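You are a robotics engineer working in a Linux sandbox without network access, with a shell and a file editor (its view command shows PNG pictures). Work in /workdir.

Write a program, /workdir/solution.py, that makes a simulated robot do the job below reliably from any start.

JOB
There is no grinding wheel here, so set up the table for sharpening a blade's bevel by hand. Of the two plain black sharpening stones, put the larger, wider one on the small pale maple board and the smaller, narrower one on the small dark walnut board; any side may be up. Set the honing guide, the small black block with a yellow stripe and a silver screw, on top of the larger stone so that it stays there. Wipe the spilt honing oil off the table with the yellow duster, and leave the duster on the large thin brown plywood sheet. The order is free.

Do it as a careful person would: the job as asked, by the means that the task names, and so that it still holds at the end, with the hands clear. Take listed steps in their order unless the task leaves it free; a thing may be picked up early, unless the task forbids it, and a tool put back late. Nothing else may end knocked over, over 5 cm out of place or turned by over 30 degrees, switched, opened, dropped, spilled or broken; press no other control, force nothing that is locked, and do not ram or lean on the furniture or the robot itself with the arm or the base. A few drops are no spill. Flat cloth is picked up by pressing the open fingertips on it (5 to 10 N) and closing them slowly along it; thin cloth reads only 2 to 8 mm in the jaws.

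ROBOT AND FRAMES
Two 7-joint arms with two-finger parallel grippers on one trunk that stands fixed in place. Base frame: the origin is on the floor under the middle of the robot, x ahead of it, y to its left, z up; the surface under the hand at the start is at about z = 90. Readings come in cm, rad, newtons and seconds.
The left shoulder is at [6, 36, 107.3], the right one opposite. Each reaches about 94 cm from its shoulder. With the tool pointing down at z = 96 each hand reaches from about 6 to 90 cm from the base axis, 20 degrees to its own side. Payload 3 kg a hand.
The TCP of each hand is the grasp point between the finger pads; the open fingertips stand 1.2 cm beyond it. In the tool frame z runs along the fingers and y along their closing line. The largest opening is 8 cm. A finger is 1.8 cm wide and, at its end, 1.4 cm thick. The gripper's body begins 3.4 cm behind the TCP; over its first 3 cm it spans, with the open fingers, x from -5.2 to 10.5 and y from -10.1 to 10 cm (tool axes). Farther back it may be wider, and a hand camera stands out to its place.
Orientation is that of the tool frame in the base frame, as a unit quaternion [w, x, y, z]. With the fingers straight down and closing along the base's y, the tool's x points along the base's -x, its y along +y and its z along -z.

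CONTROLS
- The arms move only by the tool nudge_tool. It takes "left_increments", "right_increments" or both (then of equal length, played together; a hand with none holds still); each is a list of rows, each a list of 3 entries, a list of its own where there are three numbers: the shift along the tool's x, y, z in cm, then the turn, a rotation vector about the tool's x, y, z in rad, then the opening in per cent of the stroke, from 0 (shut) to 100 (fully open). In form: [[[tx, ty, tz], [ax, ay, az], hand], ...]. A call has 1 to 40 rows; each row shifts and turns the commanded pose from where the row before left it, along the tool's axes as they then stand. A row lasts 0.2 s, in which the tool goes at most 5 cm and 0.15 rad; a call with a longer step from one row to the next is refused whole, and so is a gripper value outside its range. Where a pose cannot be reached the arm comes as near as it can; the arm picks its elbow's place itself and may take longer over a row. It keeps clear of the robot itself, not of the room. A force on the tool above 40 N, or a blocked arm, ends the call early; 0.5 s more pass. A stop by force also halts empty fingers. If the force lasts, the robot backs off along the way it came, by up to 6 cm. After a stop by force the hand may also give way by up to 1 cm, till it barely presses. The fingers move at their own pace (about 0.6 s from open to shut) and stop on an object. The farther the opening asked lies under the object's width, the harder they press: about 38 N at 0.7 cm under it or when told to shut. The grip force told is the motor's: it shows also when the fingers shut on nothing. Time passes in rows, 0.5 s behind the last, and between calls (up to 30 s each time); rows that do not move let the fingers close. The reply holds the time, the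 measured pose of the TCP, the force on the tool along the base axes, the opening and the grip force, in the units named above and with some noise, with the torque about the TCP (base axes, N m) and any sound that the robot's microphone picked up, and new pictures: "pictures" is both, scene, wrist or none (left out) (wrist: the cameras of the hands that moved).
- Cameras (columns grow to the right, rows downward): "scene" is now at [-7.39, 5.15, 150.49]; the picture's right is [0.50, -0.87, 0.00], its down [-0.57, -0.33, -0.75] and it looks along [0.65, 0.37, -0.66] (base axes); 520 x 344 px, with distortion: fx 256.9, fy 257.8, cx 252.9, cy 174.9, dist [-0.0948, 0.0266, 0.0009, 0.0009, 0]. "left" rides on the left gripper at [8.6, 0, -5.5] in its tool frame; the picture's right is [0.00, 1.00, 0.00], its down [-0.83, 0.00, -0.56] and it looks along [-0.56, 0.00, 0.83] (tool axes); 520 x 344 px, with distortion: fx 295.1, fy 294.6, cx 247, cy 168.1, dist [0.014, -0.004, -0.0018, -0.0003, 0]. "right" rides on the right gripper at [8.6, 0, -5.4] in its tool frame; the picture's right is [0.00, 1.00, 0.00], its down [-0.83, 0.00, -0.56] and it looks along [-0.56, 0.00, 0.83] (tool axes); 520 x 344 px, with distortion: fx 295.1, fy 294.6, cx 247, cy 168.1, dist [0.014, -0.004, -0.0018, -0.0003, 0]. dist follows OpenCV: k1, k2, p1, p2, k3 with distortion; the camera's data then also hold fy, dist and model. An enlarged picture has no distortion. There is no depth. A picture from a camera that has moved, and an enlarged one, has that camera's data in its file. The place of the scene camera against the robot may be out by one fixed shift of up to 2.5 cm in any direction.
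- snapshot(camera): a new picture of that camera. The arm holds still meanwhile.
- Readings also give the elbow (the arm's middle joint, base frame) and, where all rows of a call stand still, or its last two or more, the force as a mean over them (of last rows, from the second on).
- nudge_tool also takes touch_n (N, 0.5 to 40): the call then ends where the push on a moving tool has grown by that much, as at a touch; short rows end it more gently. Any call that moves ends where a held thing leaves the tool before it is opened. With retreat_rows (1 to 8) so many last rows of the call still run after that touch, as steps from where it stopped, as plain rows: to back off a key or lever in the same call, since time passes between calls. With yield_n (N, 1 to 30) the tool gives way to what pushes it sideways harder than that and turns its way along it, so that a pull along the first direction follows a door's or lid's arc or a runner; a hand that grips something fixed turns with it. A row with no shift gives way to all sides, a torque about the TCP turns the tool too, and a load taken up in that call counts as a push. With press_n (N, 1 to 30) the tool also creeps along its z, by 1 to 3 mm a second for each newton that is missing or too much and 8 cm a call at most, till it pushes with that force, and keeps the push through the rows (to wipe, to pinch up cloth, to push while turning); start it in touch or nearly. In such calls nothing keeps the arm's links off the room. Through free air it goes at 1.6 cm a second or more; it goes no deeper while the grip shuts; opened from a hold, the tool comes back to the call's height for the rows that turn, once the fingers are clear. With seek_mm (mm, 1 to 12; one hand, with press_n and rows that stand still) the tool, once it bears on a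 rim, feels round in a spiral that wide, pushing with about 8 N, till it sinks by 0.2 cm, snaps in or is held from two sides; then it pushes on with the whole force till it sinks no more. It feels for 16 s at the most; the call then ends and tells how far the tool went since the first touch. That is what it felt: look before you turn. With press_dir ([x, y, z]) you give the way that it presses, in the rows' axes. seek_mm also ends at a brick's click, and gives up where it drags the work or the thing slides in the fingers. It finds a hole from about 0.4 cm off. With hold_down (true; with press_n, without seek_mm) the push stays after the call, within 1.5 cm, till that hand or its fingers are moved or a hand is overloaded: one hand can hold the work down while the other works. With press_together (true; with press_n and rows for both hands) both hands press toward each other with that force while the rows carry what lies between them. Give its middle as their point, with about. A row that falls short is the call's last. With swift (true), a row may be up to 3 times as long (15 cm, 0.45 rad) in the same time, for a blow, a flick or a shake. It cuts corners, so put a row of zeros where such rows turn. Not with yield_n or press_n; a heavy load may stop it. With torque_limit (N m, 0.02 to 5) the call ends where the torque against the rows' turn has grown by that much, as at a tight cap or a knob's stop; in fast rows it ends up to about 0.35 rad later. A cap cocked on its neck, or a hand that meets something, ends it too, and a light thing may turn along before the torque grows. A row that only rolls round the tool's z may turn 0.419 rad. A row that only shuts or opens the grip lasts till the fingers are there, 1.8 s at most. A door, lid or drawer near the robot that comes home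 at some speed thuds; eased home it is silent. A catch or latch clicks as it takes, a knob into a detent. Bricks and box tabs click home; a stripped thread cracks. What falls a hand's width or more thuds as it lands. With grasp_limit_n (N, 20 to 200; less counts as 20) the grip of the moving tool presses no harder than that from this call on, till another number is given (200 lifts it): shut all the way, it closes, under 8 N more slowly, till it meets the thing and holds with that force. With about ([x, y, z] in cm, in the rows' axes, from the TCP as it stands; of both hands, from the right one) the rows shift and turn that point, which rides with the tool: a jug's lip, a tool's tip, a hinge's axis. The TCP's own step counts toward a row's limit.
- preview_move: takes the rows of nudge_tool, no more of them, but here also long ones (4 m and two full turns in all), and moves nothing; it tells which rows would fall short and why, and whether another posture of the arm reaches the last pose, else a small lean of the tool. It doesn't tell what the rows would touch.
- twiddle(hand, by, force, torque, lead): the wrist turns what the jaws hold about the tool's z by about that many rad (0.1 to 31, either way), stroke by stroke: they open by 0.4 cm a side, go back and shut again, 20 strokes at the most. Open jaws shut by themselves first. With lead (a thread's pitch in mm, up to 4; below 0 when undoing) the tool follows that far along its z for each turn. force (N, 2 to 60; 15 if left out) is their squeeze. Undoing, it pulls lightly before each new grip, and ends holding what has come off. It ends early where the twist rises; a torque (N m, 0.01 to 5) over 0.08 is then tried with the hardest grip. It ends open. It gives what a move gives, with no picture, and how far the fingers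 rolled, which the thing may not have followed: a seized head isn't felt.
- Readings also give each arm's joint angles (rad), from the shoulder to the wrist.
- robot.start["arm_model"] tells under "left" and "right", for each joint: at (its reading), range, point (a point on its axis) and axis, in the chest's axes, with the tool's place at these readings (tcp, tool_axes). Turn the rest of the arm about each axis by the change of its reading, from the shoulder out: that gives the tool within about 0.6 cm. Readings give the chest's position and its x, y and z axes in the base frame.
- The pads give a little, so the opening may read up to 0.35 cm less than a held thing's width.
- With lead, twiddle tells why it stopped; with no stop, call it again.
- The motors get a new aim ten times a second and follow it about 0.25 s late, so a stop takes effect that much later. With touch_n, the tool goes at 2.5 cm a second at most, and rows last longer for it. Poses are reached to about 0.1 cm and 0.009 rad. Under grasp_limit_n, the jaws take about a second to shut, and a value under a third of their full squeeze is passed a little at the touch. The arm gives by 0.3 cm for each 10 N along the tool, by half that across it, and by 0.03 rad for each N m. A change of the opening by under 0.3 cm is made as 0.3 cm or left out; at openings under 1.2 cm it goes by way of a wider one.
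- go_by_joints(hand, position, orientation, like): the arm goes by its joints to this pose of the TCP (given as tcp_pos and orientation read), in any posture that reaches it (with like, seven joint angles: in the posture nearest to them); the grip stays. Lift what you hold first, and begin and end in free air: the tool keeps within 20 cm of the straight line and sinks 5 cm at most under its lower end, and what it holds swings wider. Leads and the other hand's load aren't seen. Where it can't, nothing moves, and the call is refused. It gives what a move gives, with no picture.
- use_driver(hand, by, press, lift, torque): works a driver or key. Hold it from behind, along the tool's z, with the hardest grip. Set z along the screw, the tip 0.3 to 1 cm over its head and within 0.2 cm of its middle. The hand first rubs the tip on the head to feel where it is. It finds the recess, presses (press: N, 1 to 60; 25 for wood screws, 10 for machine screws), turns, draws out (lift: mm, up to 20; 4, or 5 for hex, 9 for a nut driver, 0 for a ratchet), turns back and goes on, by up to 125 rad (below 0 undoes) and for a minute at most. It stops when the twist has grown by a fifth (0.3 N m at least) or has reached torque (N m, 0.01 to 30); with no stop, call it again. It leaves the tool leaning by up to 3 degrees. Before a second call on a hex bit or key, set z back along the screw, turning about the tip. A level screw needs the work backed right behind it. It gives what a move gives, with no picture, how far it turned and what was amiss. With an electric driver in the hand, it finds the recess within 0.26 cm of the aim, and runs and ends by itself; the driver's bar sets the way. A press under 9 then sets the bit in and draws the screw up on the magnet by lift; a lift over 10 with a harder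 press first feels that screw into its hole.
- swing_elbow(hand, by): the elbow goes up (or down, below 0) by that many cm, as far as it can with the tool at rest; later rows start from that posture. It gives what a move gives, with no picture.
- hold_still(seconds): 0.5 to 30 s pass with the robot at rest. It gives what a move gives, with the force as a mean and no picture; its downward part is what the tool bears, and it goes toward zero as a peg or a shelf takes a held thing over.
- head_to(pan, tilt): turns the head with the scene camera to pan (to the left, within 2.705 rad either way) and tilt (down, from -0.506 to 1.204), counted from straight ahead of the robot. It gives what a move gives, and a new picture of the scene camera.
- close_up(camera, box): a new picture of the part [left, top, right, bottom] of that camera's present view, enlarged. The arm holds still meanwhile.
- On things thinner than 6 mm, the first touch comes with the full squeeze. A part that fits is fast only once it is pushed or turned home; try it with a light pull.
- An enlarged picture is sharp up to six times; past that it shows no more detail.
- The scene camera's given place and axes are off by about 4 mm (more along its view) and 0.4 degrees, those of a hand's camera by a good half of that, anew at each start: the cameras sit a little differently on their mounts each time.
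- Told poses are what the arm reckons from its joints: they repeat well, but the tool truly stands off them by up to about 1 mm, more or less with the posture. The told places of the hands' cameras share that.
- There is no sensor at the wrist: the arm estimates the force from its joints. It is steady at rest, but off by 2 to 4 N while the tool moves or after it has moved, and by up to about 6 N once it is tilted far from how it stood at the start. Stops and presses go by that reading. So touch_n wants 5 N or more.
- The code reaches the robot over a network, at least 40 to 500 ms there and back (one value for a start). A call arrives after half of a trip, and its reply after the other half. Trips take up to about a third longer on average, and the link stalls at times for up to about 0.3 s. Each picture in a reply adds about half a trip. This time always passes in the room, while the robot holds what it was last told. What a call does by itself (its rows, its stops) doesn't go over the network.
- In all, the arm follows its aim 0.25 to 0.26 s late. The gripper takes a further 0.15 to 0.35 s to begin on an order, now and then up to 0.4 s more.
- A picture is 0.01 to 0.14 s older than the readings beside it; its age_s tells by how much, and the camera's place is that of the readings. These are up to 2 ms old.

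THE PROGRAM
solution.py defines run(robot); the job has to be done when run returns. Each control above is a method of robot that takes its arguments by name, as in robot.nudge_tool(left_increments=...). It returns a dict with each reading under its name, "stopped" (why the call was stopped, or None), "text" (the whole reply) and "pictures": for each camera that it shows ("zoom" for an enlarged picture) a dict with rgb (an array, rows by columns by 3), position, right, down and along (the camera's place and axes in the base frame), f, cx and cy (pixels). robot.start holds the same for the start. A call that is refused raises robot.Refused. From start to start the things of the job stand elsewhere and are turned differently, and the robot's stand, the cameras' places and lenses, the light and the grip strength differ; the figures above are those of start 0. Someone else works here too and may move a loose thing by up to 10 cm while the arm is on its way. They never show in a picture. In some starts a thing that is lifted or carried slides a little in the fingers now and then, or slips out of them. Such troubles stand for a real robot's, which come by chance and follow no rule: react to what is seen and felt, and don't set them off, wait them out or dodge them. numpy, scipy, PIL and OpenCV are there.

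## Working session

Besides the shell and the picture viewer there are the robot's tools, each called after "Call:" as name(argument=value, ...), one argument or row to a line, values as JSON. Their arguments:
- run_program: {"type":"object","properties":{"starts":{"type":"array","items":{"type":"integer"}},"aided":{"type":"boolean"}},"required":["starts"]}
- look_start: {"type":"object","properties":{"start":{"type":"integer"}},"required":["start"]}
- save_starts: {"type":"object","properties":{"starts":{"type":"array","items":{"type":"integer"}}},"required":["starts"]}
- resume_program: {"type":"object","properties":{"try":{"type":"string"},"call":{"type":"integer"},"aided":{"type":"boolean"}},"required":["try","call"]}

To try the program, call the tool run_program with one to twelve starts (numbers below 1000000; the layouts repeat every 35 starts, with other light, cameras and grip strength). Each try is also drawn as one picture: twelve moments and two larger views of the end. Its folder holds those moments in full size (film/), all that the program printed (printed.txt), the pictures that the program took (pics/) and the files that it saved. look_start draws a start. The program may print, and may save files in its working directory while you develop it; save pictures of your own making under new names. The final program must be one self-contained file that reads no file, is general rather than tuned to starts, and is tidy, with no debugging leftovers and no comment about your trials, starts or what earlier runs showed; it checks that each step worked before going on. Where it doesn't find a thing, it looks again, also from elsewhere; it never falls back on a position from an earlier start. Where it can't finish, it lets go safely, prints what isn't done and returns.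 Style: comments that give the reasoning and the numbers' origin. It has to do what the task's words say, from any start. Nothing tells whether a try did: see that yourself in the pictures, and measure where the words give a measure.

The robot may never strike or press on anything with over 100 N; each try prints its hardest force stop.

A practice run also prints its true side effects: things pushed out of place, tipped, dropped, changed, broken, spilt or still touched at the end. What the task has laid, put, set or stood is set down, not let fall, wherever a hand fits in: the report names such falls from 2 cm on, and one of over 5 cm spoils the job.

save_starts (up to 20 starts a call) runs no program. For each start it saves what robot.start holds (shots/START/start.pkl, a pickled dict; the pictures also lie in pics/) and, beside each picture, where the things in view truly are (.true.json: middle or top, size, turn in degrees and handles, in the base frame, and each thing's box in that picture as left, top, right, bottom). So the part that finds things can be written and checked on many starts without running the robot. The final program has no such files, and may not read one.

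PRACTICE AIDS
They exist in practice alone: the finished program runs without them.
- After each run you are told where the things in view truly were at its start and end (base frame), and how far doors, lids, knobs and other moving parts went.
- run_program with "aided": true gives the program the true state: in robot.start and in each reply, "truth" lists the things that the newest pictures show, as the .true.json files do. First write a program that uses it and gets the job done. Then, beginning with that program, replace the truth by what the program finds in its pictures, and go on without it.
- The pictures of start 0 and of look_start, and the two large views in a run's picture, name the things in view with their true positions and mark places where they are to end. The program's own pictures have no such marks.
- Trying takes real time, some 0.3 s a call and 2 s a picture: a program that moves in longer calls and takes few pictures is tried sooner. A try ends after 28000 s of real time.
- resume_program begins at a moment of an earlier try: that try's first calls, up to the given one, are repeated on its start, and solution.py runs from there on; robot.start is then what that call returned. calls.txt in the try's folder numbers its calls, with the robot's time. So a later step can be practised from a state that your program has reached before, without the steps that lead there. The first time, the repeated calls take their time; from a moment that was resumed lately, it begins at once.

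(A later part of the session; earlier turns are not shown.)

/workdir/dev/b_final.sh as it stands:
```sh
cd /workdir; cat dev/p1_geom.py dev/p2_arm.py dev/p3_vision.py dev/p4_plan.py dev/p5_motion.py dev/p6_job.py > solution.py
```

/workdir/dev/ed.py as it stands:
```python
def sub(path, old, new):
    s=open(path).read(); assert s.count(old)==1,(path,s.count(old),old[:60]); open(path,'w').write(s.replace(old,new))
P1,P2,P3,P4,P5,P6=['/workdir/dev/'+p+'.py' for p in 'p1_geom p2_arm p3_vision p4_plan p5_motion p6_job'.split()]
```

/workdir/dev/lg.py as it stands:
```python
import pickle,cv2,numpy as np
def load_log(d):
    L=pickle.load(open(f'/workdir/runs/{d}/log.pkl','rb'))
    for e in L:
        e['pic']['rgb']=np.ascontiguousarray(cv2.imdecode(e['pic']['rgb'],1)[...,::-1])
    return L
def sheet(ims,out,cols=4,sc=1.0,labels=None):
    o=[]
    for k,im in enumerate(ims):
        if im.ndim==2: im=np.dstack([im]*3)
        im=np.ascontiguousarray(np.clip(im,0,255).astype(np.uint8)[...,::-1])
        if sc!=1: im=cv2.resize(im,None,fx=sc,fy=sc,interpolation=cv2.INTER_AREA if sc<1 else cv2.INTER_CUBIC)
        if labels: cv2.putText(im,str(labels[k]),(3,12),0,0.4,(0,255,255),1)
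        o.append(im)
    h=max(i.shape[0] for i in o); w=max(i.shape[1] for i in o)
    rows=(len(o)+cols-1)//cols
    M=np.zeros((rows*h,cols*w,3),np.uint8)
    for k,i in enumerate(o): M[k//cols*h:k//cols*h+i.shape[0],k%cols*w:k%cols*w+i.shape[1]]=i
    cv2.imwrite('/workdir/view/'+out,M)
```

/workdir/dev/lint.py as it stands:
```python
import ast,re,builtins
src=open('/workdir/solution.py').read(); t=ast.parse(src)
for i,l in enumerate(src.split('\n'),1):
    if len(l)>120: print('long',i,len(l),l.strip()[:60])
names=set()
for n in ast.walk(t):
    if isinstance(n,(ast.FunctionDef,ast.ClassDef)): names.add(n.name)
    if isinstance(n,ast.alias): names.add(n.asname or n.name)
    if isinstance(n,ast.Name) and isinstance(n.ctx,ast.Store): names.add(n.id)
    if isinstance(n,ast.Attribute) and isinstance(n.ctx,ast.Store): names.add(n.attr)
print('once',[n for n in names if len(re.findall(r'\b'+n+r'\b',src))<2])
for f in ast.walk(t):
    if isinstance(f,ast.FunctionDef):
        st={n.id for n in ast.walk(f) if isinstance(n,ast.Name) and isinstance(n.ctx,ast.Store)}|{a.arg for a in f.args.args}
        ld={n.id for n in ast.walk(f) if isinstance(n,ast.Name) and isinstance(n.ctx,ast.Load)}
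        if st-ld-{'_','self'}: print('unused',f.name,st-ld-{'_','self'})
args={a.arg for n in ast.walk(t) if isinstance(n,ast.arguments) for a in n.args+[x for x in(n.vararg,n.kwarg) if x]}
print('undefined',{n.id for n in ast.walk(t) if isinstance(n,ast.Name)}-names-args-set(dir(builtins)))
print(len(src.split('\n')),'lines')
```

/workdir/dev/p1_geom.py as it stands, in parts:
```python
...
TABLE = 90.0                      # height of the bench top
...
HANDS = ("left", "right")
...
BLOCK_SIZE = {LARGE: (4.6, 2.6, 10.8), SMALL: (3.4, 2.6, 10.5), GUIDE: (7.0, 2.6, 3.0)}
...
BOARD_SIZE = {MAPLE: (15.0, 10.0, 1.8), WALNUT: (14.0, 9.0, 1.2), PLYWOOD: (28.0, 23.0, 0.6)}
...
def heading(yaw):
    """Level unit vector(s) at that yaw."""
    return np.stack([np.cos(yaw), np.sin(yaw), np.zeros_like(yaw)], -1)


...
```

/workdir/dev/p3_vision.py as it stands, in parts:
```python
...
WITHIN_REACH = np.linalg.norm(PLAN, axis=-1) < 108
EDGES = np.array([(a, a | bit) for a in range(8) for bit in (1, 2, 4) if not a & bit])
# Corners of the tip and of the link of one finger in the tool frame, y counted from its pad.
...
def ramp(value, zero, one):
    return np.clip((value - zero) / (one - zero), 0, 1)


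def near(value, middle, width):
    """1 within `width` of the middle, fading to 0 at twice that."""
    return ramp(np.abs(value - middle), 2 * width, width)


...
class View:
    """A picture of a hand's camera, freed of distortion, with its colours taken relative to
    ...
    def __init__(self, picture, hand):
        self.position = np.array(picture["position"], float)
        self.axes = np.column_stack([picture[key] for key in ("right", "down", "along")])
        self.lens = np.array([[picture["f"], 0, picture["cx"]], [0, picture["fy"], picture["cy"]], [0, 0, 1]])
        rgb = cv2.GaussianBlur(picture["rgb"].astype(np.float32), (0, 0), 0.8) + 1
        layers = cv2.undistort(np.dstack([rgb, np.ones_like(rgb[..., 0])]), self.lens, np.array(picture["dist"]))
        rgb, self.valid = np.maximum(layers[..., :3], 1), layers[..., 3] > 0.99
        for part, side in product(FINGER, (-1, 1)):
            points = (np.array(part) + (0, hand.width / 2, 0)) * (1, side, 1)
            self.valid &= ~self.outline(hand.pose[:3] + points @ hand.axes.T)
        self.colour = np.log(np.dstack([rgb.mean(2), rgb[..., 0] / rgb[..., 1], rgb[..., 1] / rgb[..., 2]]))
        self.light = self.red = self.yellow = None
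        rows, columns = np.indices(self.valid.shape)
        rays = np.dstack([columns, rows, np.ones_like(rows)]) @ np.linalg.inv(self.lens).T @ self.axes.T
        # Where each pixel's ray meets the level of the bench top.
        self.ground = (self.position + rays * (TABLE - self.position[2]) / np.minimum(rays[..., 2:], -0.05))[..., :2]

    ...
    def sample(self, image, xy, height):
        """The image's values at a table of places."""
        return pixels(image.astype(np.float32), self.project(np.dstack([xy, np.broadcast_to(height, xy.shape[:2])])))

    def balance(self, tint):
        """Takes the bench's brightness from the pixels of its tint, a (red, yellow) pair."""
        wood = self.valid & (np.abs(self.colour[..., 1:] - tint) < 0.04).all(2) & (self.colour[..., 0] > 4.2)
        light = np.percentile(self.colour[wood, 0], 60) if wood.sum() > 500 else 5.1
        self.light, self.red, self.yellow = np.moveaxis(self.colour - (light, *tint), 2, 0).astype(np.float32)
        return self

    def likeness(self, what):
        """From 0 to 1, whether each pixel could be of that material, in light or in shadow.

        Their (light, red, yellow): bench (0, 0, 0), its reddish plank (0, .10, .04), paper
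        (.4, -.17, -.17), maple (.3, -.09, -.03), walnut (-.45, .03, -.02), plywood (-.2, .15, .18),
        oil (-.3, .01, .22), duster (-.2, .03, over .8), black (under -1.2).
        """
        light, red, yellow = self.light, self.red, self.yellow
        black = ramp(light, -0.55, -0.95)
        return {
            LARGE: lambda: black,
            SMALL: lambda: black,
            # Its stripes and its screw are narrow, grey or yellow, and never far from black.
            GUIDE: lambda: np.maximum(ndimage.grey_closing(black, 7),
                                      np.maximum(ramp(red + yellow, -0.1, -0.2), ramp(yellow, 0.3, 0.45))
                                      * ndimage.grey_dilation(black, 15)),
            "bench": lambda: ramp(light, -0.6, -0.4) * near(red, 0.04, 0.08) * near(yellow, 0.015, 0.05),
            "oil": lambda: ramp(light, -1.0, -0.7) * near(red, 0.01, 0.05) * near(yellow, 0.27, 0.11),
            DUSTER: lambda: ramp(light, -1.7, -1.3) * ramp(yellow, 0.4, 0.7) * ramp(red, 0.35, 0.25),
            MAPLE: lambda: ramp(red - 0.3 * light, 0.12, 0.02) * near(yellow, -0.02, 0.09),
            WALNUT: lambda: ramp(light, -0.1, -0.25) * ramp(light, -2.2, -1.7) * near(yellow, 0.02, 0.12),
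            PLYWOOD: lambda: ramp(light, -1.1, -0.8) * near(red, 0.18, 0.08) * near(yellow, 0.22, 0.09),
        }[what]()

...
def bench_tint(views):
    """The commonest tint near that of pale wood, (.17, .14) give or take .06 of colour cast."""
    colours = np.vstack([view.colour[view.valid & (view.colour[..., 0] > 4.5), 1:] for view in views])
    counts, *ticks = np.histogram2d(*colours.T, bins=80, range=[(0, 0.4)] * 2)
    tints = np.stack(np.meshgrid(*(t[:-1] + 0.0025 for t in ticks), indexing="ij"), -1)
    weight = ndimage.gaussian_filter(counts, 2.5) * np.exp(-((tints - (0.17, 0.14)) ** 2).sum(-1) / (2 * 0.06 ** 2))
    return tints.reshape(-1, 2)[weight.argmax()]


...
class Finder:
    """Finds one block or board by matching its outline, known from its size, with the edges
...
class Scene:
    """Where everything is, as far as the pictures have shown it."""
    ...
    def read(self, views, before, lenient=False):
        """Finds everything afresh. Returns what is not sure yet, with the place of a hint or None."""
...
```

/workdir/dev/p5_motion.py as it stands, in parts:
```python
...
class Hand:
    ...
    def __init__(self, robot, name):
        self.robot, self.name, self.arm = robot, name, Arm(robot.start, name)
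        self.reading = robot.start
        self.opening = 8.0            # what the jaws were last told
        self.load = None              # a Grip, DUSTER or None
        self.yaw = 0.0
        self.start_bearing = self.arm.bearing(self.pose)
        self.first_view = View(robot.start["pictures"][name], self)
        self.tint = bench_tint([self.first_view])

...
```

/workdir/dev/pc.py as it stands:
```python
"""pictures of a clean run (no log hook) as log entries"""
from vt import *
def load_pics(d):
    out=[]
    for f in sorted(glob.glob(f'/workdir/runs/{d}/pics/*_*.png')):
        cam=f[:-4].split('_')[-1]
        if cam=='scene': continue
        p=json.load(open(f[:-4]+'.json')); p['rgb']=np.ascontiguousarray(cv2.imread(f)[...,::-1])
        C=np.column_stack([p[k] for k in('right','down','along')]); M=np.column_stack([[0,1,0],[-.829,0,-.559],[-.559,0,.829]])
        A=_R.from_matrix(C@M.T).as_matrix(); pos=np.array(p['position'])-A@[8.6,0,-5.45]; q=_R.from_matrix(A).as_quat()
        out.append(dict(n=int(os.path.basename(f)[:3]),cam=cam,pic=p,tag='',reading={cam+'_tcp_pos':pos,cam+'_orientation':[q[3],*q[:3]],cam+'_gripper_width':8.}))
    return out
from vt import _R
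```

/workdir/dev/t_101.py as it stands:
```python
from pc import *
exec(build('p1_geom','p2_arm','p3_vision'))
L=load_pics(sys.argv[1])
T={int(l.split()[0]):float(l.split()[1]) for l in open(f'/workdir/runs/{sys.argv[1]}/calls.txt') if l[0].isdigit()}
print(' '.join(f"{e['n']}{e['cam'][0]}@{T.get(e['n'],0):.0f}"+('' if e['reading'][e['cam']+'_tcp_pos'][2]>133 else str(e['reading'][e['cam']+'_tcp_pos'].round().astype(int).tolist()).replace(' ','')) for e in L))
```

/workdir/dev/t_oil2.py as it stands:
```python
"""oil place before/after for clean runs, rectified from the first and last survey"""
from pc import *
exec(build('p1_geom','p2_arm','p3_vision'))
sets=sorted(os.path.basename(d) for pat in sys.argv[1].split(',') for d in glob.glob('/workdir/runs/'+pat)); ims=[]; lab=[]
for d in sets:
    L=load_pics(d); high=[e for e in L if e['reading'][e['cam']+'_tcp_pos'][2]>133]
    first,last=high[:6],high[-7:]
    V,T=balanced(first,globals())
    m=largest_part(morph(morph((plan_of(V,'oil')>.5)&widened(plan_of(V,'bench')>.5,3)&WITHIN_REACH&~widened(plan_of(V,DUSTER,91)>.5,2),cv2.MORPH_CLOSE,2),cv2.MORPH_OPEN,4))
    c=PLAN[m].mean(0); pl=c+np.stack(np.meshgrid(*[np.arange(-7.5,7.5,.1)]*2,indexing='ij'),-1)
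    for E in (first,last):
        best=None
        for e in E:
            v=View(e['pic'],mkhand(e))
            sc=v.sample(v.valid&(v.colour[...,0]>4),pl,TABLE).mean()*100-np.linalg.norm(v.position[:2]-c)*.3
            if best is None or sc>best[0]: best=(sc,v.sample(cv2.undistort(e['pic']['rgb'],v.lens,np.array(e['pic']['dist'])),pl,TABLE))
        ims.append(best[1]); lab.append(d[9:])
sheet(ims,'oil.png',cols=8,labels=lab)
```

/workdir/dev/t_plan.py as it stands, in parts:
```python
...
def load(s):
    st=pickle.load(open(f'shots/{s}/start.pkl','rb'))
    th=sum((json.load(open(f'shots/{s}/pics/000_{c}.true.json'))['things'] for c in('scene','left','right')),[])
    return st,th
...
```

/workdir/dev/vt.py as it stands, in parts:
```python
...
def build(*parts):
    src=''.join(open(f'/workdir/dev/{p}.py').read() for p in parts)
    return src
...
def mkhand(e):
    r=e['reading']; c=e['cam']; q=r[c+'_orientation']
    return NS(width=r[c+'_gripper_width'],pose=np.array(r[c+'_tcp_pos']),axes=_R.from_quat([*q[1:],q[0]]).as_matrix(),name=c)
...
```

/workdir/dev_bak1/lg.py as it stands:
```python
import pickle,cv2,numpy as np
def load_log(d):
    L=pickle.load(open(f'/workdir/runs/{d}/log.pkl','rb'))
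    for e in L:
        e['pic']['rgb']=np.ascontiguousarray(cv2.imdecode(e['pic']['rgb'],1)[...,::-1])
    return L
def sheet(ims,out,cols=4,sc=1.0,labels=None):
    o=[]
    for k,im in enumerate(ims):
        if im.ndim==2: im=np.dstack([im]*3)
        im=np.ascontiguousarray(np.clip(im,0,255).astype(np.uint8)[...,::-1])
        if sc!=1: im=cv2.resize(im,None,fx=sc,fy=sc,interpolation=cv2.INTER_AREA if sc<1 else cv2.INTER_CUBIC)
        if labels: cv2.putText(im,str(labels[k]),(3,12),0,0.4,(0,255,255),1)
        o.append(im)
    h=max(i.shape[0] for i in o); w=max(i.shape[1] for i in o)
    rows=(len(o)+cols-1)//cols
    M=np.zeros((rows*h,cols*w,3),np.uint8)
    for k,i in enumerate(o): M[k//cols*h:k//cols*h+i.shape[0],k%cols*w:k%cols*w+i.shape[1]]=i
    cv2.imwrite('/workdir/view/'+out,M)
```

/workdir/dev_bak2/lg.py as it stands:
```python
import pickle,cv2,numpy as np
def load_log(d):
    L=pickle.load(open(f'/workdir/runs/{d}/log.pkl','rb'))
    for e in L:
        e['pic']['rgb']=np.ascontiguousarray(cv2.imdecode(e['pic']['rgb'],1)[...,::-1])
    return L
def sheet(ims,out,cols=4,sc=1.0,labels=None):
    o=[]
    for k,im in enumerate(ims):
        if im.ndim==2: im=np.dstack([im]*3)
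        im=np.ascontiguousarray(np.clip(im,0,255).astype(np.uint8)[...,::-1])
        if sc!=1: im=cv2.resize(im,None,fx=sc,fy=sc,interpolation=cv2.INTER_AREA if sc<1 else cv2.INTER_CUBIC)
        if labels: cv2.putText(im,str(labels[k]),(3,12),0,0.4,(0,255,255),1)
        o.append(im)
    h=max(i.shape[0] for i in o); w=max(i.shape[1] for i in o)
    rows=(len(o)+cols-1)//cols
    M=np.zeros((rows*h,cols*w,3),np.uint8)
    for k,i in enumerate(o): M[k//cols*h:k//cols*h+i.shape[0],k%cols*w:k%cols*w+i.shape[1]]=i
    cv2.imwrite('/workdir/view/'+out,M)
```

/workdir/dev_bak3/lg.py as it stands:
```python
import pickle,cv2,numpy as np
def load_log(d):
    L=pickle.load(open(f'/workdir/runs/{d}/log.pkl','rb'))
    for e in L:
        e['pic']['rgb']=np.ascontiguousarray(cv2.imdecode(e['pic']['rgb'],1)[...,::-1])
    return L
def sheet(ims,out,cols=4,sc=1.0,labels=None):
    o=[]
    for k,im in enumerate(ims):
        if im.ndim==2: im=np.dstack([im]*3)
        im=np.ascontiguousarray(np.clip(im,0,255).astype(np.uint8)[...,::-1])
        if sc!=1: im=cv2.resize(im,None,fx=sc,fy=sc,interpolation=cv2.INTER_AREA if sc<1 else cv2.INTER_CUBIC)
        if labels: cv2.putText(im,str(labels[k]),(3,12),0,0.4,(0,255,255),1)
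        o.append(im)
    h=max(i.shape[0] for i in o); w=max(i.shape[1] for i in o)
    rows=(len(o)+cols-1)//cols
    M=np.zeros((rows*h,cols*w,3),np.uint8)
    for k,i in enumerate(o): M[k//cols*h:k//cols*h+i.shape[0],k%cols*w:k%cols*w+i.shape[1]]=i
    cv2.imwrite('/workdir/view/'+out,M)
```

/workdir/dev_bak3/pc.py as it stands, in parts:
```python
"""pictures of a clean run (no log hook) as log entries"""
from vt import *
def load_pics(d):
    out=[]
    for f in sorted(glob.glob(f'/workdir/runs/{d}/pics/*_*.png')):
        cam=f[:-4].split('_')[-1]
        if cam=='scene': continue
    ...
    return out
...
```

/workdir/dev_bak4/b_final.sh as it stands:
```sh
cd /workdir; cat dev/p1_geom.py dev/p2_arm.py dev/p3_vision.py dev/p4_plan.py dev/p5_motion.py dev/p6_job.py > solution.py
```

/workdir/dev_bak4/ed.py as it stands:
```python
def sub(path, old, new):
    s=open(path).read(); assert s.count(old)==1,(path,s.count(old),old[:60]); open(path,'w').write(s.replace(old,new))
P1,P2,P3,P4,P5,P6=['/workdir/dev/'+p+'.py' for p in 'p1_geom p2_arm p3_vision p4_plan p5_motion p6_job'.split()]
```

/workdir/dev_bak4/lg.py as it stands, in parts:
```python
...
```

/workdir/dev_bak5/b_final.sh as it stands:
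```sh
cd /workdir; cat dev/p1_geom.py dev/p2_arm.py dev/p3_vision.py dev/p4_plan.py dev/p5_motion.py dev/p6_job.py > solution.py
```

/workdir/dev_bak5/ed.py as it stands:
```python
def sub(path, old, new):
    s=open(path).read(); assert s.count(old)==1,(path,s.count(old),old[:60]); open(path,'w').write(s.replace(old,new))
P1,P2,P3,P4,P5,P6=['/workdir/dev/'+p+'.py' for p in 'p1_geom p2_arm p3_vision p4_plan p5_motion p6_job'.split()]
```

```bash
cd /workdir/dev; cat > t_tint.py <<'E'
import pickle,numpy as np,cv2
from scipy import ndimage
from lg import sheet
D=pickle.load(open('/tmp/tint.pkl','rb'))
def hist(col,shift=(0,0),lo=-.3,n=180):
    c=col[col[:,0]>4.5,1:].astype(float)-shift
    return np.histogram2d(*c.T,bins=n,range=[(lo,lo+n*.005)]*2)[0]/len(c)
if __name__=='__main__':
    ims=[];lab=[]
    for cam in('left','right'):
        H=np.mean([hist(c,t,-.4,160) for (n,k),(c,t) in D.items() if k==cam and '117' not in n],0); ims.append(H); lab.append('mean '+cam)
        S=ndimage.gaussian_filter(H,2); pk=np.argwhere((S==ndimage.maximum_filter(S,9))&(S>S.max()*.02))
        print(cam,[((p*.005-.3975).round(3).tolist(),round(S[tuple(p)]/S.max(),2)) for p in pk])
    for k in(('020_start117','left'),('020_start117','right')):
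        ims.append(hist(*D[k],-.4,160)); lab.append('117 '+k[1])
    ims=[255*np.sqrt(h/h.max()) for h in ims]
    for im in ims: im[80,::4]=255; im[::4,80]=255
    sheet(ims,'tint.png',cols=4,sc=1.6,labels=lab)
E
python3 t_tint.py
```

```text
left [([-0.158, -0.162], np.float64(0.26)), ([-0.098, -0.038], np.float64(0.05)), ([-0.003, -0.003], np.float64(1.0)), ([0.112, 0.217], np.float64(0.02)), ([0.148, 0.182], np.float64(0.06)), ([0.268, 0.238], np.float64(0.07))]
right [([-0.162, -0.168], np.float64(1.0)), ([-0.112, -0.103], np.float64(0.04)), ([-0.003, -0.003], np.float64(0.73)), ([0.118, 0.047], np.float64(0.09)), ([0.158, 0.182], np.float64(0.42))]
```

View /workdir/view/tint.png

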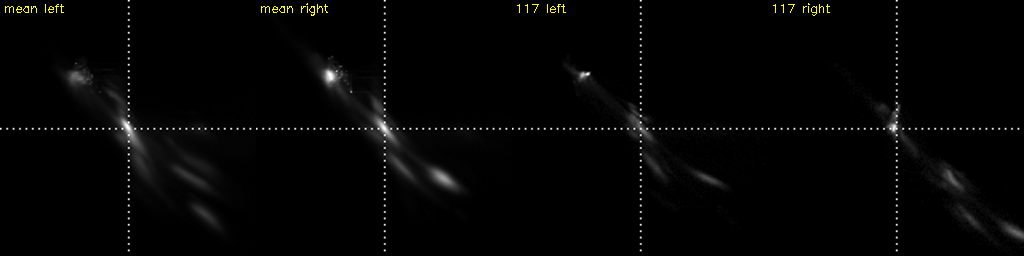

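```bash
cd /workdir/dev; cat > t_tint2.py <<'E'
from t_tint import *
from itertools import product
D['020_start117','right']=(D['020_start117','right'][0],np.array([.27,.185]))
def old(c):
    counts,*ticks=np.histogram2d(*c.T,bins=80,range=[(0,.4)]*2)
    tints=np.stack(np.meshgrid(*(t[:-1]+.0025 for t in ticks),indexing='ij'),-1)
    w=ndimage.gaussian_filter(counts,2.5)*np.exp(-((tints-(.17,.14))**2).sum(-1)/(2*.06**2)); return tints.reshape(-1,2),np.log(w.ravel()+1e-9)
def new(c,sig=.1,eps=.1,pw=1.0,blur=5):
    counts,*ticks=np.histogram2d(*c.T,bins=180,range=[(-.25,.65)]*2)
    tints=np.stack(np.meshgrid(*(t[:-1]+.0025 for t in ticks),indexing='ij'),-1)
    S=ndimage.gaussian_filter(counts,2.5); B=ndimage.gaussian_filter(counts,blur); B/=B.max()
    fit=sum(np.log(eps+ndimage.shift(B,-np.array(o)/.005,order=0)) for o in((-.16,-.165),(.115,.045),(.155,.18)))
    peak=S==ndimage.maximum_filter(S,11)
    w=np.log(S+1e-9)+pw*fit-((tints-(.17,.14))**2).sum(-1)/(2*sig**2)-99*~peak
    return tints.reshape(-1,2),w.ravel()
def ev(f,label,verbose=False):
    out=[]
    for casts in([(0,0)],[(.06,.06),(-.06,-.06),(.08,0),(0,-.08)],[(.11,.08),(-.11,-.08)]):
        bad=0;n=0;marg=[];chg=0
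        for k,(col,t) in D.items():
            c=col[col[:,0]>4.5,1:].astype(float)[::2]
            for cast in casts:
                T,w=f(c+cast); e=np.linalg.norm(T-cast-t,axis=1); n+=1; bad+=e[w.argmax()]>.05; chg+=.015<e[w.argmax()]<=.05
                marg.append(w[e<.05].max()-w[e>.07].max())
                if verbose and cast==(0,0) and (e[w.argmax()]>.015 or marg[-1]<1): print('  ',k,t.round(3),T[w.argmax()].round(3),round(marg[-1],1))
        out.append(f'bad {bad}/{n} chg {chg} margin min {min(marg):.1f} p5 {np.percentile(marg,5):.1f}')
    print(label,' | '.join(out),flush=True)
if __name__=='__main__':
    ev(old,'old'); ev(new,'new',True); ev(lambda c:new(c,.15,.03),'sig.15 eps.03'); ev(lambda c:new(c,.1,.01),'sig.1 eps.01')
E
timeout 570 python3 t_tint2.py
```

```text
old bad 1/228 chg 0 margin min -0.9 p5 1.3 | bad 64/912 chg 164 margin min -5.8 p5 -0.1 | bad 274/456 chg 113 margin min -8.6 p5 -3.4
   ('005_start15', 'right') [0.232 0.178] [0.248 0.192] 2.4
   ('005_start6', 'right') [0.222 0.168] [0.238 0.178] 2.2
   ('006_start39', 'left') [0.212 0.192] [0.248 0.218] 1.8
   ('006_start47', 'left') [0.168 0.138] [0.148 0.122] 4.0
   ('007_start12', 'left') [0.152 0.122] [0.138 0.112] 5.4
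   ('010_start12', 'left') [0.152 0.122] [0.138 0.112] 5.4
   ('010_start13', 'left') [0.143 0.088] [0.093 0.073] -94.7
   ('010_start15', 'right') [0.232 0.178] [0.248 0.192] 2.4
   ('010_start6', 'right') [0.222 0.168] [0.238 0.178] 2.2
   ('011_start75', 'right') [0.192 0.148] [0.213 0.168] 3.6
   ('011_start83', 'left') [0.152 0.118] [0.107 0.098] 3.2
   ('012_start21', 'left') [0.103 0.088] [0.073 0.078] 1.4
   ('020_start117', 'right') [0.27  0.185] [0.272 0.202] 1.6
new bad 1/228 chg 12 margin min -94.7 p5 2.1 | bad 8/912 chg 44 margin min -96.5 p5 1.2 | bad 21/456 chg 17 margin min -98.2 p5 0.0
sig.15 eps.03 bad 1/228 chg 12 margin min -95.5 p5 2.2 | bad 4/912 chg 48 margin min -96.0 p5 2.0 | bad 2/456 chg 24 margin min -96.5 p5 1.5
sig.1 eps.01 bad 1/228 chg 12 margin min -94.0 p5 3.5 | bad 4/912 chg 48 margin min -95.0 p5 2.8 | bad 3/456 chg 23 margin min -96.1 p5 1.8
```

```bash
cd /workdir/dev; cat > t_tint3.py <<'E'
from t_tint2 import *
def one(c,sig=.12,eps=.02,blur=4,bw=2):
    counts,*ticks=np.histogram2d(*c.T,bins=180,range=[(-.25,.65)]*2)
    tints=np.stack(np.meshgrid(*(t[:-1]+.0025 for t in ticks),indexing='ij'),-1)
    B=ndimage.gaussian_filter(counts,blur); B=np.log(eps+B/B.max())
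    w=bw*B+sum(np.roll(B,-np.round(np.array(o)/.005).astype(int),(0,1)) for o in((-.16,-.165),(.115,.045),(.155,.18)))-((tints-(.17,.14))**2).sum(-1)/(2*sig**2)
    return tints.reshape(-1,2),w.ravel()
def ev2(f,label):
    d=[];m=[]
    for k,(col,t) in D.items():
        c=col[col[:,0]>4.5,1:].astype(float)[::2]; T,w=f(c); e=np.linalg.norm(T-t,axis=1); d.append(T[w.argmax()]-t); m.append(w[e<.05].max()-w[e>.09].max())
    d=np.array(d); n=np.linalg.norm(d,axis=1); print(label,'mean',d.mean(0).round(3),'sd',d.std(0).round(3),'>.02:',(n>.02).sum(),'margin %.1f %.1f'%(min(m),np.percentile(m,5)),[(list(D)[i][0][:3]+list(D)[i][0][9:]+list(D)[i][1][0],d[i].round(3).tolist()) for i in np.argsort(-n)[:4]],flush=True)
for kw in({},dict(bw=3),dict(bw=3,blur=3),dict(bw=2,blur=3,eps=.03),dict(bw=4,blur=3,eps=.01)): ev2(lambda c:one(c,**kw),str(kw))
ev(lambda c:one(c,bw=3,blur=3),'bw3 blur3'); ev(lambda c:one(c,bw=2,blur=4),'bw2 blur4')
E
timeout 570 python3 t_tint3.py; cat t_v6.py
```

```text
{} mean [-0.     0.002] sd [0.008 0.005] >.02: 7 margin 3.1 4.2 [('01013l', [-0.04, -0.005]), ('01183l', [-0.035, -0.01]), ('00639l', [0.025, 0.025]), ('01221l', [-0.025, -0.005])]
{'bw': 3} mean [0.    0.002] sd [0.007 0.005] >.02: 6 margin 2.2 4.1 [('01013l', [-0.04, -0.005]), ('01183l', [-0.035, -0.01]), ('00639l', [0.025, 0.025]), ('01221l', [-0.025, -0.005])]
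{'bw': 3, 'blur': 3} mean [-0.     0.001] sd [0.007 0.005] >.02: 5 margin 1.7 3.5 [('01013l', [-0.04, -0.005]), ('01183l', [-0.035, -0.01]), ('00639l', [0.025, 0.025]), ('01221l', [-0.025, -0.005])]
{'bw': 2, 'blur': 3, 'eps': 0.03} mean [-0.     0.002] sd [0.007 0.005] >.02: 7 margin 2.2 3.4 [('01013l', [-0.04, -0.005]), ('01183l', [-0.035, -0.01]), ('00639l', [0.025, 0.025]), ('01221l', [-0.025, -0.005])]
{'bw': 4, 'blur': 3, 'eps': 0.01} mean [-0.     0.001] sd [0.007 0.005] >.02: 5 margin 1.7 3.5 [('01183l', [-0.04, -0.015]), ('01013l', [-0.04, -0.01]), ('00639l', [0.025, 0.02]), ('01221l', [-0.025, -0.005])]
bw3 blur3 bad 0/228 chg 12 margin min 1.7 p5 3.5 | bad 0/912 chg 49 margin min 0.3 p5 2.7 | bad 3/456 chg 26 margin min -0.5 p5 1.6
bw2 blur4 bad 0/228 chg 13 margin min 1.7 p5 3.5 | bad 0/912 chg 58 margin min 1.5 p5 3.2 | bad 0/456 chg 28 margin min 0.9 p5 2.5
"""all surveys of all runs, no prior: margin between the true place and the best rival"""
from vt import *
exec(build('p1_geom','p2_arm','p3_vision'))
sets=sorted(os.path.basename(d) for pat in sys.argv[1].split(',') for d in glob.glob('/workdir/runs/'+pat) if os.path.exists(d+'/log.pkl'))[int(sys.argv[-2])::int(sys.argv[-1])]
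_rf=Finder.refit; M={}; _se=Finder.search; C={}
def rf(s,b):
    f=_rf(s,b); M[b.name]=f; return f
def se(s,*a):
    r=_se(s,*a); C[s.name]=r; return r
Finder.refit=rf; Finder.search=se
for d in sets:
    L=load_log(d); V0,T=balanced(L[1:9],globals()); S=Scene(); B=tboxes(L[0]['truth'],globals()); grp=[]; seen=set(); outs=[]
    for i,e in enumerate(L):
        B.update(tboxes(e['truth'],globals()))
        if 'look_around' not in e['tag'] and i>2 and not d.startswith(('005','006')): continue
        if i<3: continue
        grp.append(e)
        if len(grp)<6: continue
        key=tuple(np.round(np.concatenate([b.xy for b in B.values()])/2)); g,grp=grp,[]
        if key in seen: continue
        seen.add(key)
        if i<9: g=g+L[1:3]
        V=[View(e['pic'],mkhand(e)).balance(T[e['cam']]) for e in g]
        un=S.read(V,{}); out=''
        for n in B:
            g=S.things.get(n); er=np.linalg.norm(g.centre-B[n].centre) if g else 99
            ok=[f.rank for f in C[n] if np.linalg.norm(f.box.centre-B[n].centre)<1.5]
            riv=[f for f in C[n] if np.linalg.norm(f.box.xy-B[n].xy)>3 and not(n in(LARGE,SMALL) and np.linalg.norm(f.box.xy-B[LARGE if n==SMALL else SMALL].xy)<3)]
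            m=max(ok,default=0)-(riv[0].rank if riv else 0)
            if er>.9 or n in un or m<.15: out+=' |%s '%n[:2]+('%.2f/%.0f e%.1f m%.2f'%(M[n].merit,M[n].found,er,m)+(' r%s'%riv[0].box.xy.round().astype(int) if riv and m<.15 else '')+' UN'*(n in un) if g else 'MISS')
        outs.append(f'#{i}'+out if out else '.')
    print(d[:3],d[9:],*outs,flush=True)
```

```bash
cd /workdir && python3 - <<'E'
exec(open('/workdir/dev/ed.py').read())
sub(P3,'''    """The commonest tint near that of pale wood, (.17, .14) give or take .06 of colour cast."""
    colours = np.vstack([view.colour[view.valid & (view.colour[..., 0] > 4.5), 1:] for view in views])
    counts, *ticks = np.histogram2d(*colours.T, bins=80, range=[(0, 0.4)] * 2)
    tints = np.stack(np.meshgrid(*(t[:-1] + 0.0025 for t in ticks), indexing="ij"), -1)
    weight = ndimage.gaussian_filter(counts, 2.5) * np.exp(-((tints - (0.17, 0.14)) ** 2).sum(-1) / (2 * 0.06 ** 2))
    return tints.reshape(-1, 2)[weight.argmax()]
''','''    """The (red, yellow) of the bench's wood in the pictures of one camera. Under a pink cast paper
    would pass for wood; but a cast shifts all tints alike, so wood is the common tint that also has
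    paper, the reddish plank and plywood at their proper distances from it."""
    colours = np.vstack([view.colour[view.valid & (view.colour[..., 0] > 4.5), 1:] for view in views])
    step = 0.005
    ticks = np.arange(-0.25, 0.65, step)
    tints = np.stack(np.meshgrid(*[ticks[:-1] + step / 2] * 2, indexing="ij"), -1)
    counts = ndimage.gaussian_filter(np.histogram2d(*colours.T, bins=[ticks, ticks])[0], 4)
    plenty = np.log(0.02 + counts / max(counts.max(), 1.0))       # a material that is out of view is no veto
    score = 2 * plenty - ((tints - PALE_WOOD) ** 2).sum(-1) / (2 * 0.12 ** 2)
    for offset in (-0.16, -0.165), (0.115, 0.045), (0.155, 0.18):
        score += np.roll(plenty, [-round(part / step) for part in offset], (0, 1))
    return tints.reshape(-1, 2)[score.argmax()]
''')
sub(P3,'''EDGES = np.array(''','''PALE_WOOD = (0.17, 0.14)          # the bench's log R/G and log G/B in a camera without colour cast
EDGES = np.array(''')
sub(P5,'self.tint = bench_tint([self.first_view])','self.tint = PALE_WOOD         # till the first look around has told this camera\'s own')
E
cd dev; cat > t_tint4.py <<'E'
"""first survey of every run: old tint vs new tint"""
from pc import *
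exec(build('p1_geom','p2_arm','p3_vision'))
D=pickle.load(open('/tmp/tint.pkl','rb')); _rf=Finder.refit; M={}
def rf(s,b):
    f=_rf(s,b); M[b.name]=f; return f
Finder.refit=rf
def first(n):
    gl=glob.glob; glob.glob=lambda p:sorted(gl(p))[:11]
    L=load_pics(n); glob.glob=gl; E=L[:2]
    for e in L[2:]:
        if e['reading'][e['cam']+'_tcp_pos'][2]<133: break
        E.append(e)
    return E
def rd(E,T=None):
    V=[View(e['pic'],mkhand(e)) for e in E]
    T=T or {c:bench_tint([v for v,e in zip(V,E) if e['cam']==c]) for c in HANDS}
    S=Scene(); M.clear(); un=S.read([v.balance(T[e['cam']]) for v,e in zip(V,E)],{}); return S,list(un),{n:f.merit for n,f in M.items()},T
if __name__=='__main__':
  for n in sorted({n for n,_ in D})[::-1][int(sys.argv[1])::2]:
    E=first(n); T0={c:D[n,c][1] for c in HANDS}; b=rd(E)
    if max(np.linalg.norm(T0[c]-b[3][c]) for c in HANDS)<.009: print(n,'same',b[1],flush=True); continue
    a=rd(E,T0); d=max(np.linalg.norm(a[0].things[k].centre-b[0].things[k].centre) if k in a[0].things and k in b[0].things else 99 for k in(*BOARD_SIZE,*BLOCK_SIZE))
    print(n,'d%.1f'%d,'un',a[1],b[1],'oil %.0f %.0f'%(a[0].oil.area,b[0].oil.area),'dm %.2f %.2f'%(min(b[2][k]-a[2].get(k,0) for k in b[2]),max(b[2][k]-a[2].get(k,0) for k in b[2])),flush=True)
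E
export OMP_NUM_THREADS=1 OPENBLAS_NUM_THREADS=1; (python3 t_tint4.py 0 > /tmp/t4a 2>&1 & python3 t_tint4.py 1 > /tmp/t4b 2>&1; wait; echo done > /tmp/t4done) > /dev/null 2>&1 &
sleep 560; cat /tmp/t4a /tmp/t4b | wc -l; grep -h 117 /tmp/t4a /tmp/t4b
```

```text
74
020_start117 d3.6 un ['plywood sheet'] [] oil 31 31 dm -0.01 0.72
```

```bash
for i in $(seq 56); do [ -f /tmp/t4done ] && break; sleep 10; done; cat /tmp/t4a /tmp/t4b | wc -l; grep -hc 'same \[\]' /tmp/t4a /tmp/t4b; cat /tmp/t4a /tmp/t4b | grep -v 'same \[\]' | sort | awk '!($2=="d0.0"||$2=="d0.1"||$2=="d0.2"||$2=="d0.3") || $4!="[]" || $5!="[]" || ($7-$8)^2>4 || $10<-0.05' | cut -c1-130
```

```text
114
30
30
011_start75 d0.7 un [] [] oil 29 29 dm -0.01 0.00
012_start24 d0.5 un ['smaller stone', 'honing guide'] ['smaller stone', 'honing guide'] oil 32 31 dm -0.00 0.01
013_start59 d0.3 un ['larger stone', 'smaller stone'] ['larger stone', 'smaller stone'] oil 30 30 dm -0.00 0.00
015_start59 d0.1 un ['larger stone', 'smaller stone'] ['larger stone', 'smaller stone'] oil 31 31 dm -0.01 0.01
019_start102 same ['honing guide']
019_start103 d0.6 un [] [] oil 29 29 dm -0.02 0.00
020_start117 d3.6 un ['plywood sheet'] [] oil 31 31 dm -0.01 0.72
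```

```bash
cd /workdir; cd dev; cat > t_tint5.py <<'E'
"""photometric stress of the first survey"""
from t_tint4 import *
sets=[n for n in sorted({n for n,_ in D}) if n[:3] in('013','019','020')]
def aug(i):
    r=np.random.default_rng(i); n=sets[i%len(sets)]; E=first(n); A={}
    for c in HANDS:
        re,ye=r.normal(0,.035,2); A[c]=(np.exp(r.uniform(-.3,.17))*np.exp([re,0,-ye]),r.uniform(.01,1.),r.uniform(0,5))
    out=[]
    for e in E:
        g,b,s=A[e['cam']]; im=cv2.GaussianBlur(e['pic']['rgb'].astype(np.float32),(0,0),b)*g+r.normal(0,s,e['pic']['rgb'].shape)
        out.append({**e,'pic':{**e['pic'],'rgb':np.clip(im,0,255).astype(np.uint8)}})
    return n,E,out,A
if __name__=='__main__':
  base={}
  for i in list(eval(sys.argv[1]))[int(sys.argv[2])::2]:
    n,E,F,A=aug(i)
    if n not in base: base[n]=rd(E)
    a=base[n]; b=rd(F); err={k[:2]:round(float(np.linalg.norm(a[0].things[k].centre-b[0].things[k].centre)),1) if k in b[0].things else 99 for k in a[0].things}
    bad={k:v for k,v in err.items() if v>1}; un=[u for u in b[1] if u not in a[1]]; oil=abs(a[0].oil.area-b[0].oil.area)>8; cl=abs(a[0].cloth.area-b[0].cloth.area)>50
    print(i,n,'ok' if not(bad or un or oil or cl) else f'BAD {bad} un {un} '+' '.join('%.2f'%b[2].get(u,0) for u in un)+' oil %.0f/%.0f cloth %.0f/%.0f '%(b[0].oil.area,a[0].oil.area,b[0].cloth.area,a[0].cloth.area)+' '.join(f"{c[0]}:g{A[c][0][1]:.2f} b{A[c][1]:.1f} n{A[c][2]:.0f} T{b[3][c].round(2)}" for c in HANDS),flush=True)
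E
export OMP_NUM_THREADS=1 OPENBLAS_NUM_THREADS=1; rm -f /tmp/t5done; (python3 t_tint5.py 'range(108)' 0 > /tmp/t5a 2>&1 & python3 t_tint5.py 'range(108)' 1 > /tmp/t5b 2>&1; wait; echo done > /tmp/t5done) > /dev/null 2>&1 &
for i in $(seq 57); do [ -f /tmp/t5done ] && break; sleep 10; done; cat /tmp/t5a /tmp/t5b | wc -l
```

```text
77
```

```bash
for i in $(seq 57); do [ -f /tmp/t5done ] && break; sleep 10; done; cat /tmp/t5a /tmp/t5b | wc -l; cat /tmp/t5a /tmp/t5b | grep -v ' ok$' | sort -n | cut -c1-220
```

```text
108
38 013_start34 BAD {} un []  oil 0/29 cloth 464/469 l:g1.15 b0.0 n4 T[0.18 0.1 ] r:g0.93 b0.1 n0 T[0.23 0.11]
```

```bash
cd /workdir; cd dev; cat > t_tint6.py <<'E'
from t_tint5 import *
n,E,F,A=aug(38); S,_,_,T0=rd(E); pts=S.oil.points[np.linalg.norm(S.oil.points-S.oil.xy,axis=1)<2][None]; ring=(S.oil.xy+4.5*heading(np.arange(0,6.2,.2))[:,:2])[None]
for lab,X in(('plain',E),('bright',F)):
    T=rd(X)[3]; print(lab,T)
    for e in X:
        v=View(e['pic'],mkhand(e)).balance(T[e['cam']])
        if v.sample(v.valid,pts,TABLE).mean()>.9:
            rgb=cv2.undistort(e['pic']['rgb'],v.lens,np.array(e['pic']['dist']))
            print('  ',e['n'],e['cam'][0],'oil',[round(float(np.median(v.sample(c,pts,TABLE))),2) for c in(v.light,v.red,v.yellow,v.likeness('oil'))],np.median(v.sample(rgb,pts,TABLE)[0],0).round(),'wood',np.median(v.sample(rgb,ring,TABLE)[0],0).round())
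E
timeout 300 python3 t_tint6.py
```

```text
plain {'left': array([0.1075, 0.0875]), 'right': array([0.1725, 0.1475])}
   0 l oil [-0.25, 0.0, 0.22, 1.0] [198. 177. 131.] wood [242. 218. 200.]
   0 r oil [-0.32, -0.0, 0.25, 1.0] [137. 116.  77.] wood [174. 147. 127.]
   7 l oil [-0.26, 0.0, 0.21, 1.0] [203. 182. 134.] wood [250. 225. 207.]
   9 l oil [-0.27, 0.0, 0.22, 1.0] [199. 178. 132.] wood [245. 220. 203.]
   17 r oil [-0.33, -0.01, 0.25, 1.0] [136. 115.  77.] wood [172. 145. 125.]
bright {'left': array([0.1775, 0.1025]), 'right': array([0.2275, 0.1125])}
   0 l oil [-0.06, -0.02, 0.21, 1.0] [238. 203. 149.] wood [255. 248. 227.]
   0 r oil [-0.32, -0.01, 0.25, 1.0] [134. 107.  74.] wood [171. 136. 122.]
   7 l oil [-0.06, -0.01, 0.2, 1.0] [245. 207. 153.] wood [255. 254. 235.]
   9 l oil [-0.05, -0.01, 0.2, 1.0] [240. 203. 149.] wood [255. 252. 229.]
   17 r oil [-0.33, -0.01, 0.25, 1.0] [133. 107.  74.] wood [168. 134. 120.]
```

```bash
cd /workdir && python3 - <<'E'
exec(open('/workdir/dev/ed.py').read())
sub(P3,'''        self.light = self.red = self.yellow = None
''','''        self.light = self.red = self.yellow = None
        self.burnt = rgb[..., 0] > 253            # overexposed wood loses its red first
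''')
sub(P3,'''            "bench": lambda: ramp(light, -0.6, -0.4) * near(red, 0.04, 0.08) * near(yellow, 0.015, 0.05),
''','''            "bench": lambda: (ramp(light, -0.6, -0.4) * np.maximum(near(red, 0.04, 0.08), self.burnt)
                              * near(yellow, 0.015, 0.05)),
''')
E
cd dev; export OMP_NUM_THREADS=1 OPENBLAS_NUM_THREADS=1; rm -f /tmp/t5done; (python3 t_tint5.py '[38,2,74,110,146,182,218,254,*range(108,180)]' 0 > /tmp/t5a 2>&1 & python3 t_tint5.py '[38,2,74,110,146,182,218,254,*range(108,180)]' 1 > /tmp/t5b 2>&1; wait; echo done > /tmp/t5done) > /dev/null 2>&1 &
for i in $(seq 57); do [ -f /tmp/t5done ] && break; sleep 10; done; cat /tmp/t5a /tmp/t5b | wc -l
```

```text
70
```

```bash
for i in $(seq 40); do [ -f /tmp/t5done ] && break; sleep 10; done; cat /tmp/t5a /tmp/t5b | wc -l; grep -h '^38 ' /tmp/t5a; cat /tmp/t5a /tmp/t5b | grep -v ' ok$' | sort -n | cut -c1-220; cd /workdir/dev; python3 t_oil2.py '020_*'; python3 t_101.py 020_start118
```

```text
80
38 013_start34 ok
0l@0[47,12,122] 0r@0[44,-32,118] 7r@10 9r@12 12r@14 14r@17 15l@17 17l@19 20l@47 24r@56[63,0,119] 28r@69[64,0,106] 31r@75[64,0,98] 36r@83[70,-24,103] 44r@102[70,-24,108] 51l@134[85,8,119] 54l@146[87,7,106] 87l@228 89l@231 91l@237 92r@240 94r@244 97r@249 99r@251 103r@261[57,-16,119] 106r@269[57,-15,106] 109r@274[59,-15,98] 114r@278[79,-11,102] 121r@297[78,-11,107] 124r@304[46,-21,119] 127r@308[46,-21,100] 135r@328 138r@333 140r@335 142r@342 143l@342 145l@344 147l@347 151r@352[41,-25,119] 154r@354[41,-24,100] 156r@0[41,-24,92] 161r@0[66,-27,107] 168r@0[70,-24,113] 174r@0 176r@0 179r@0 181r@0 182l@0 184l@0 186l@0
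```

View /workdir/view/oil.png

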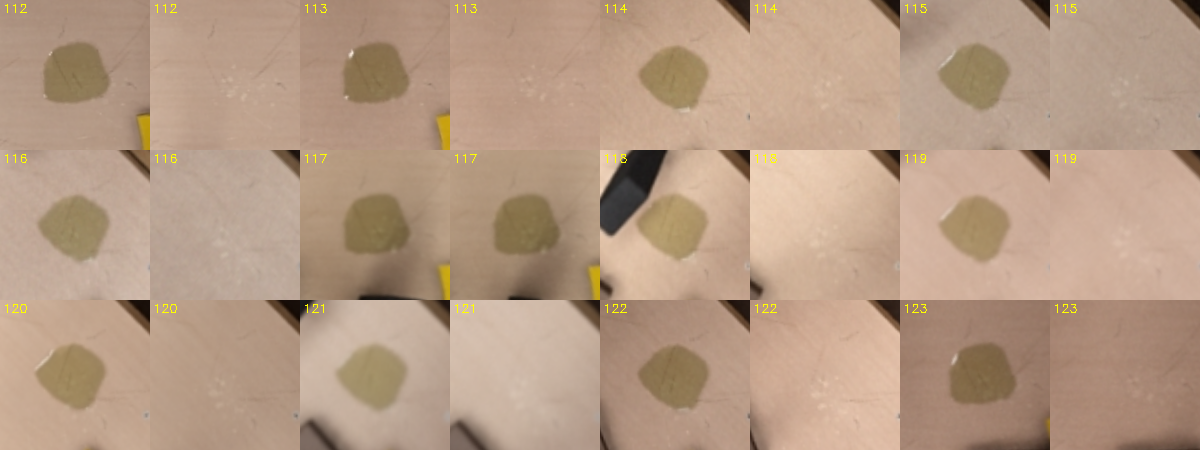

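```bash
cd /workdir && sh dev/b_final.sh && python3 dev/lint.py && cp solution.py dev/solution_v5.py
```

```text
once []
undefined {'trouble'}
1960 lines
```

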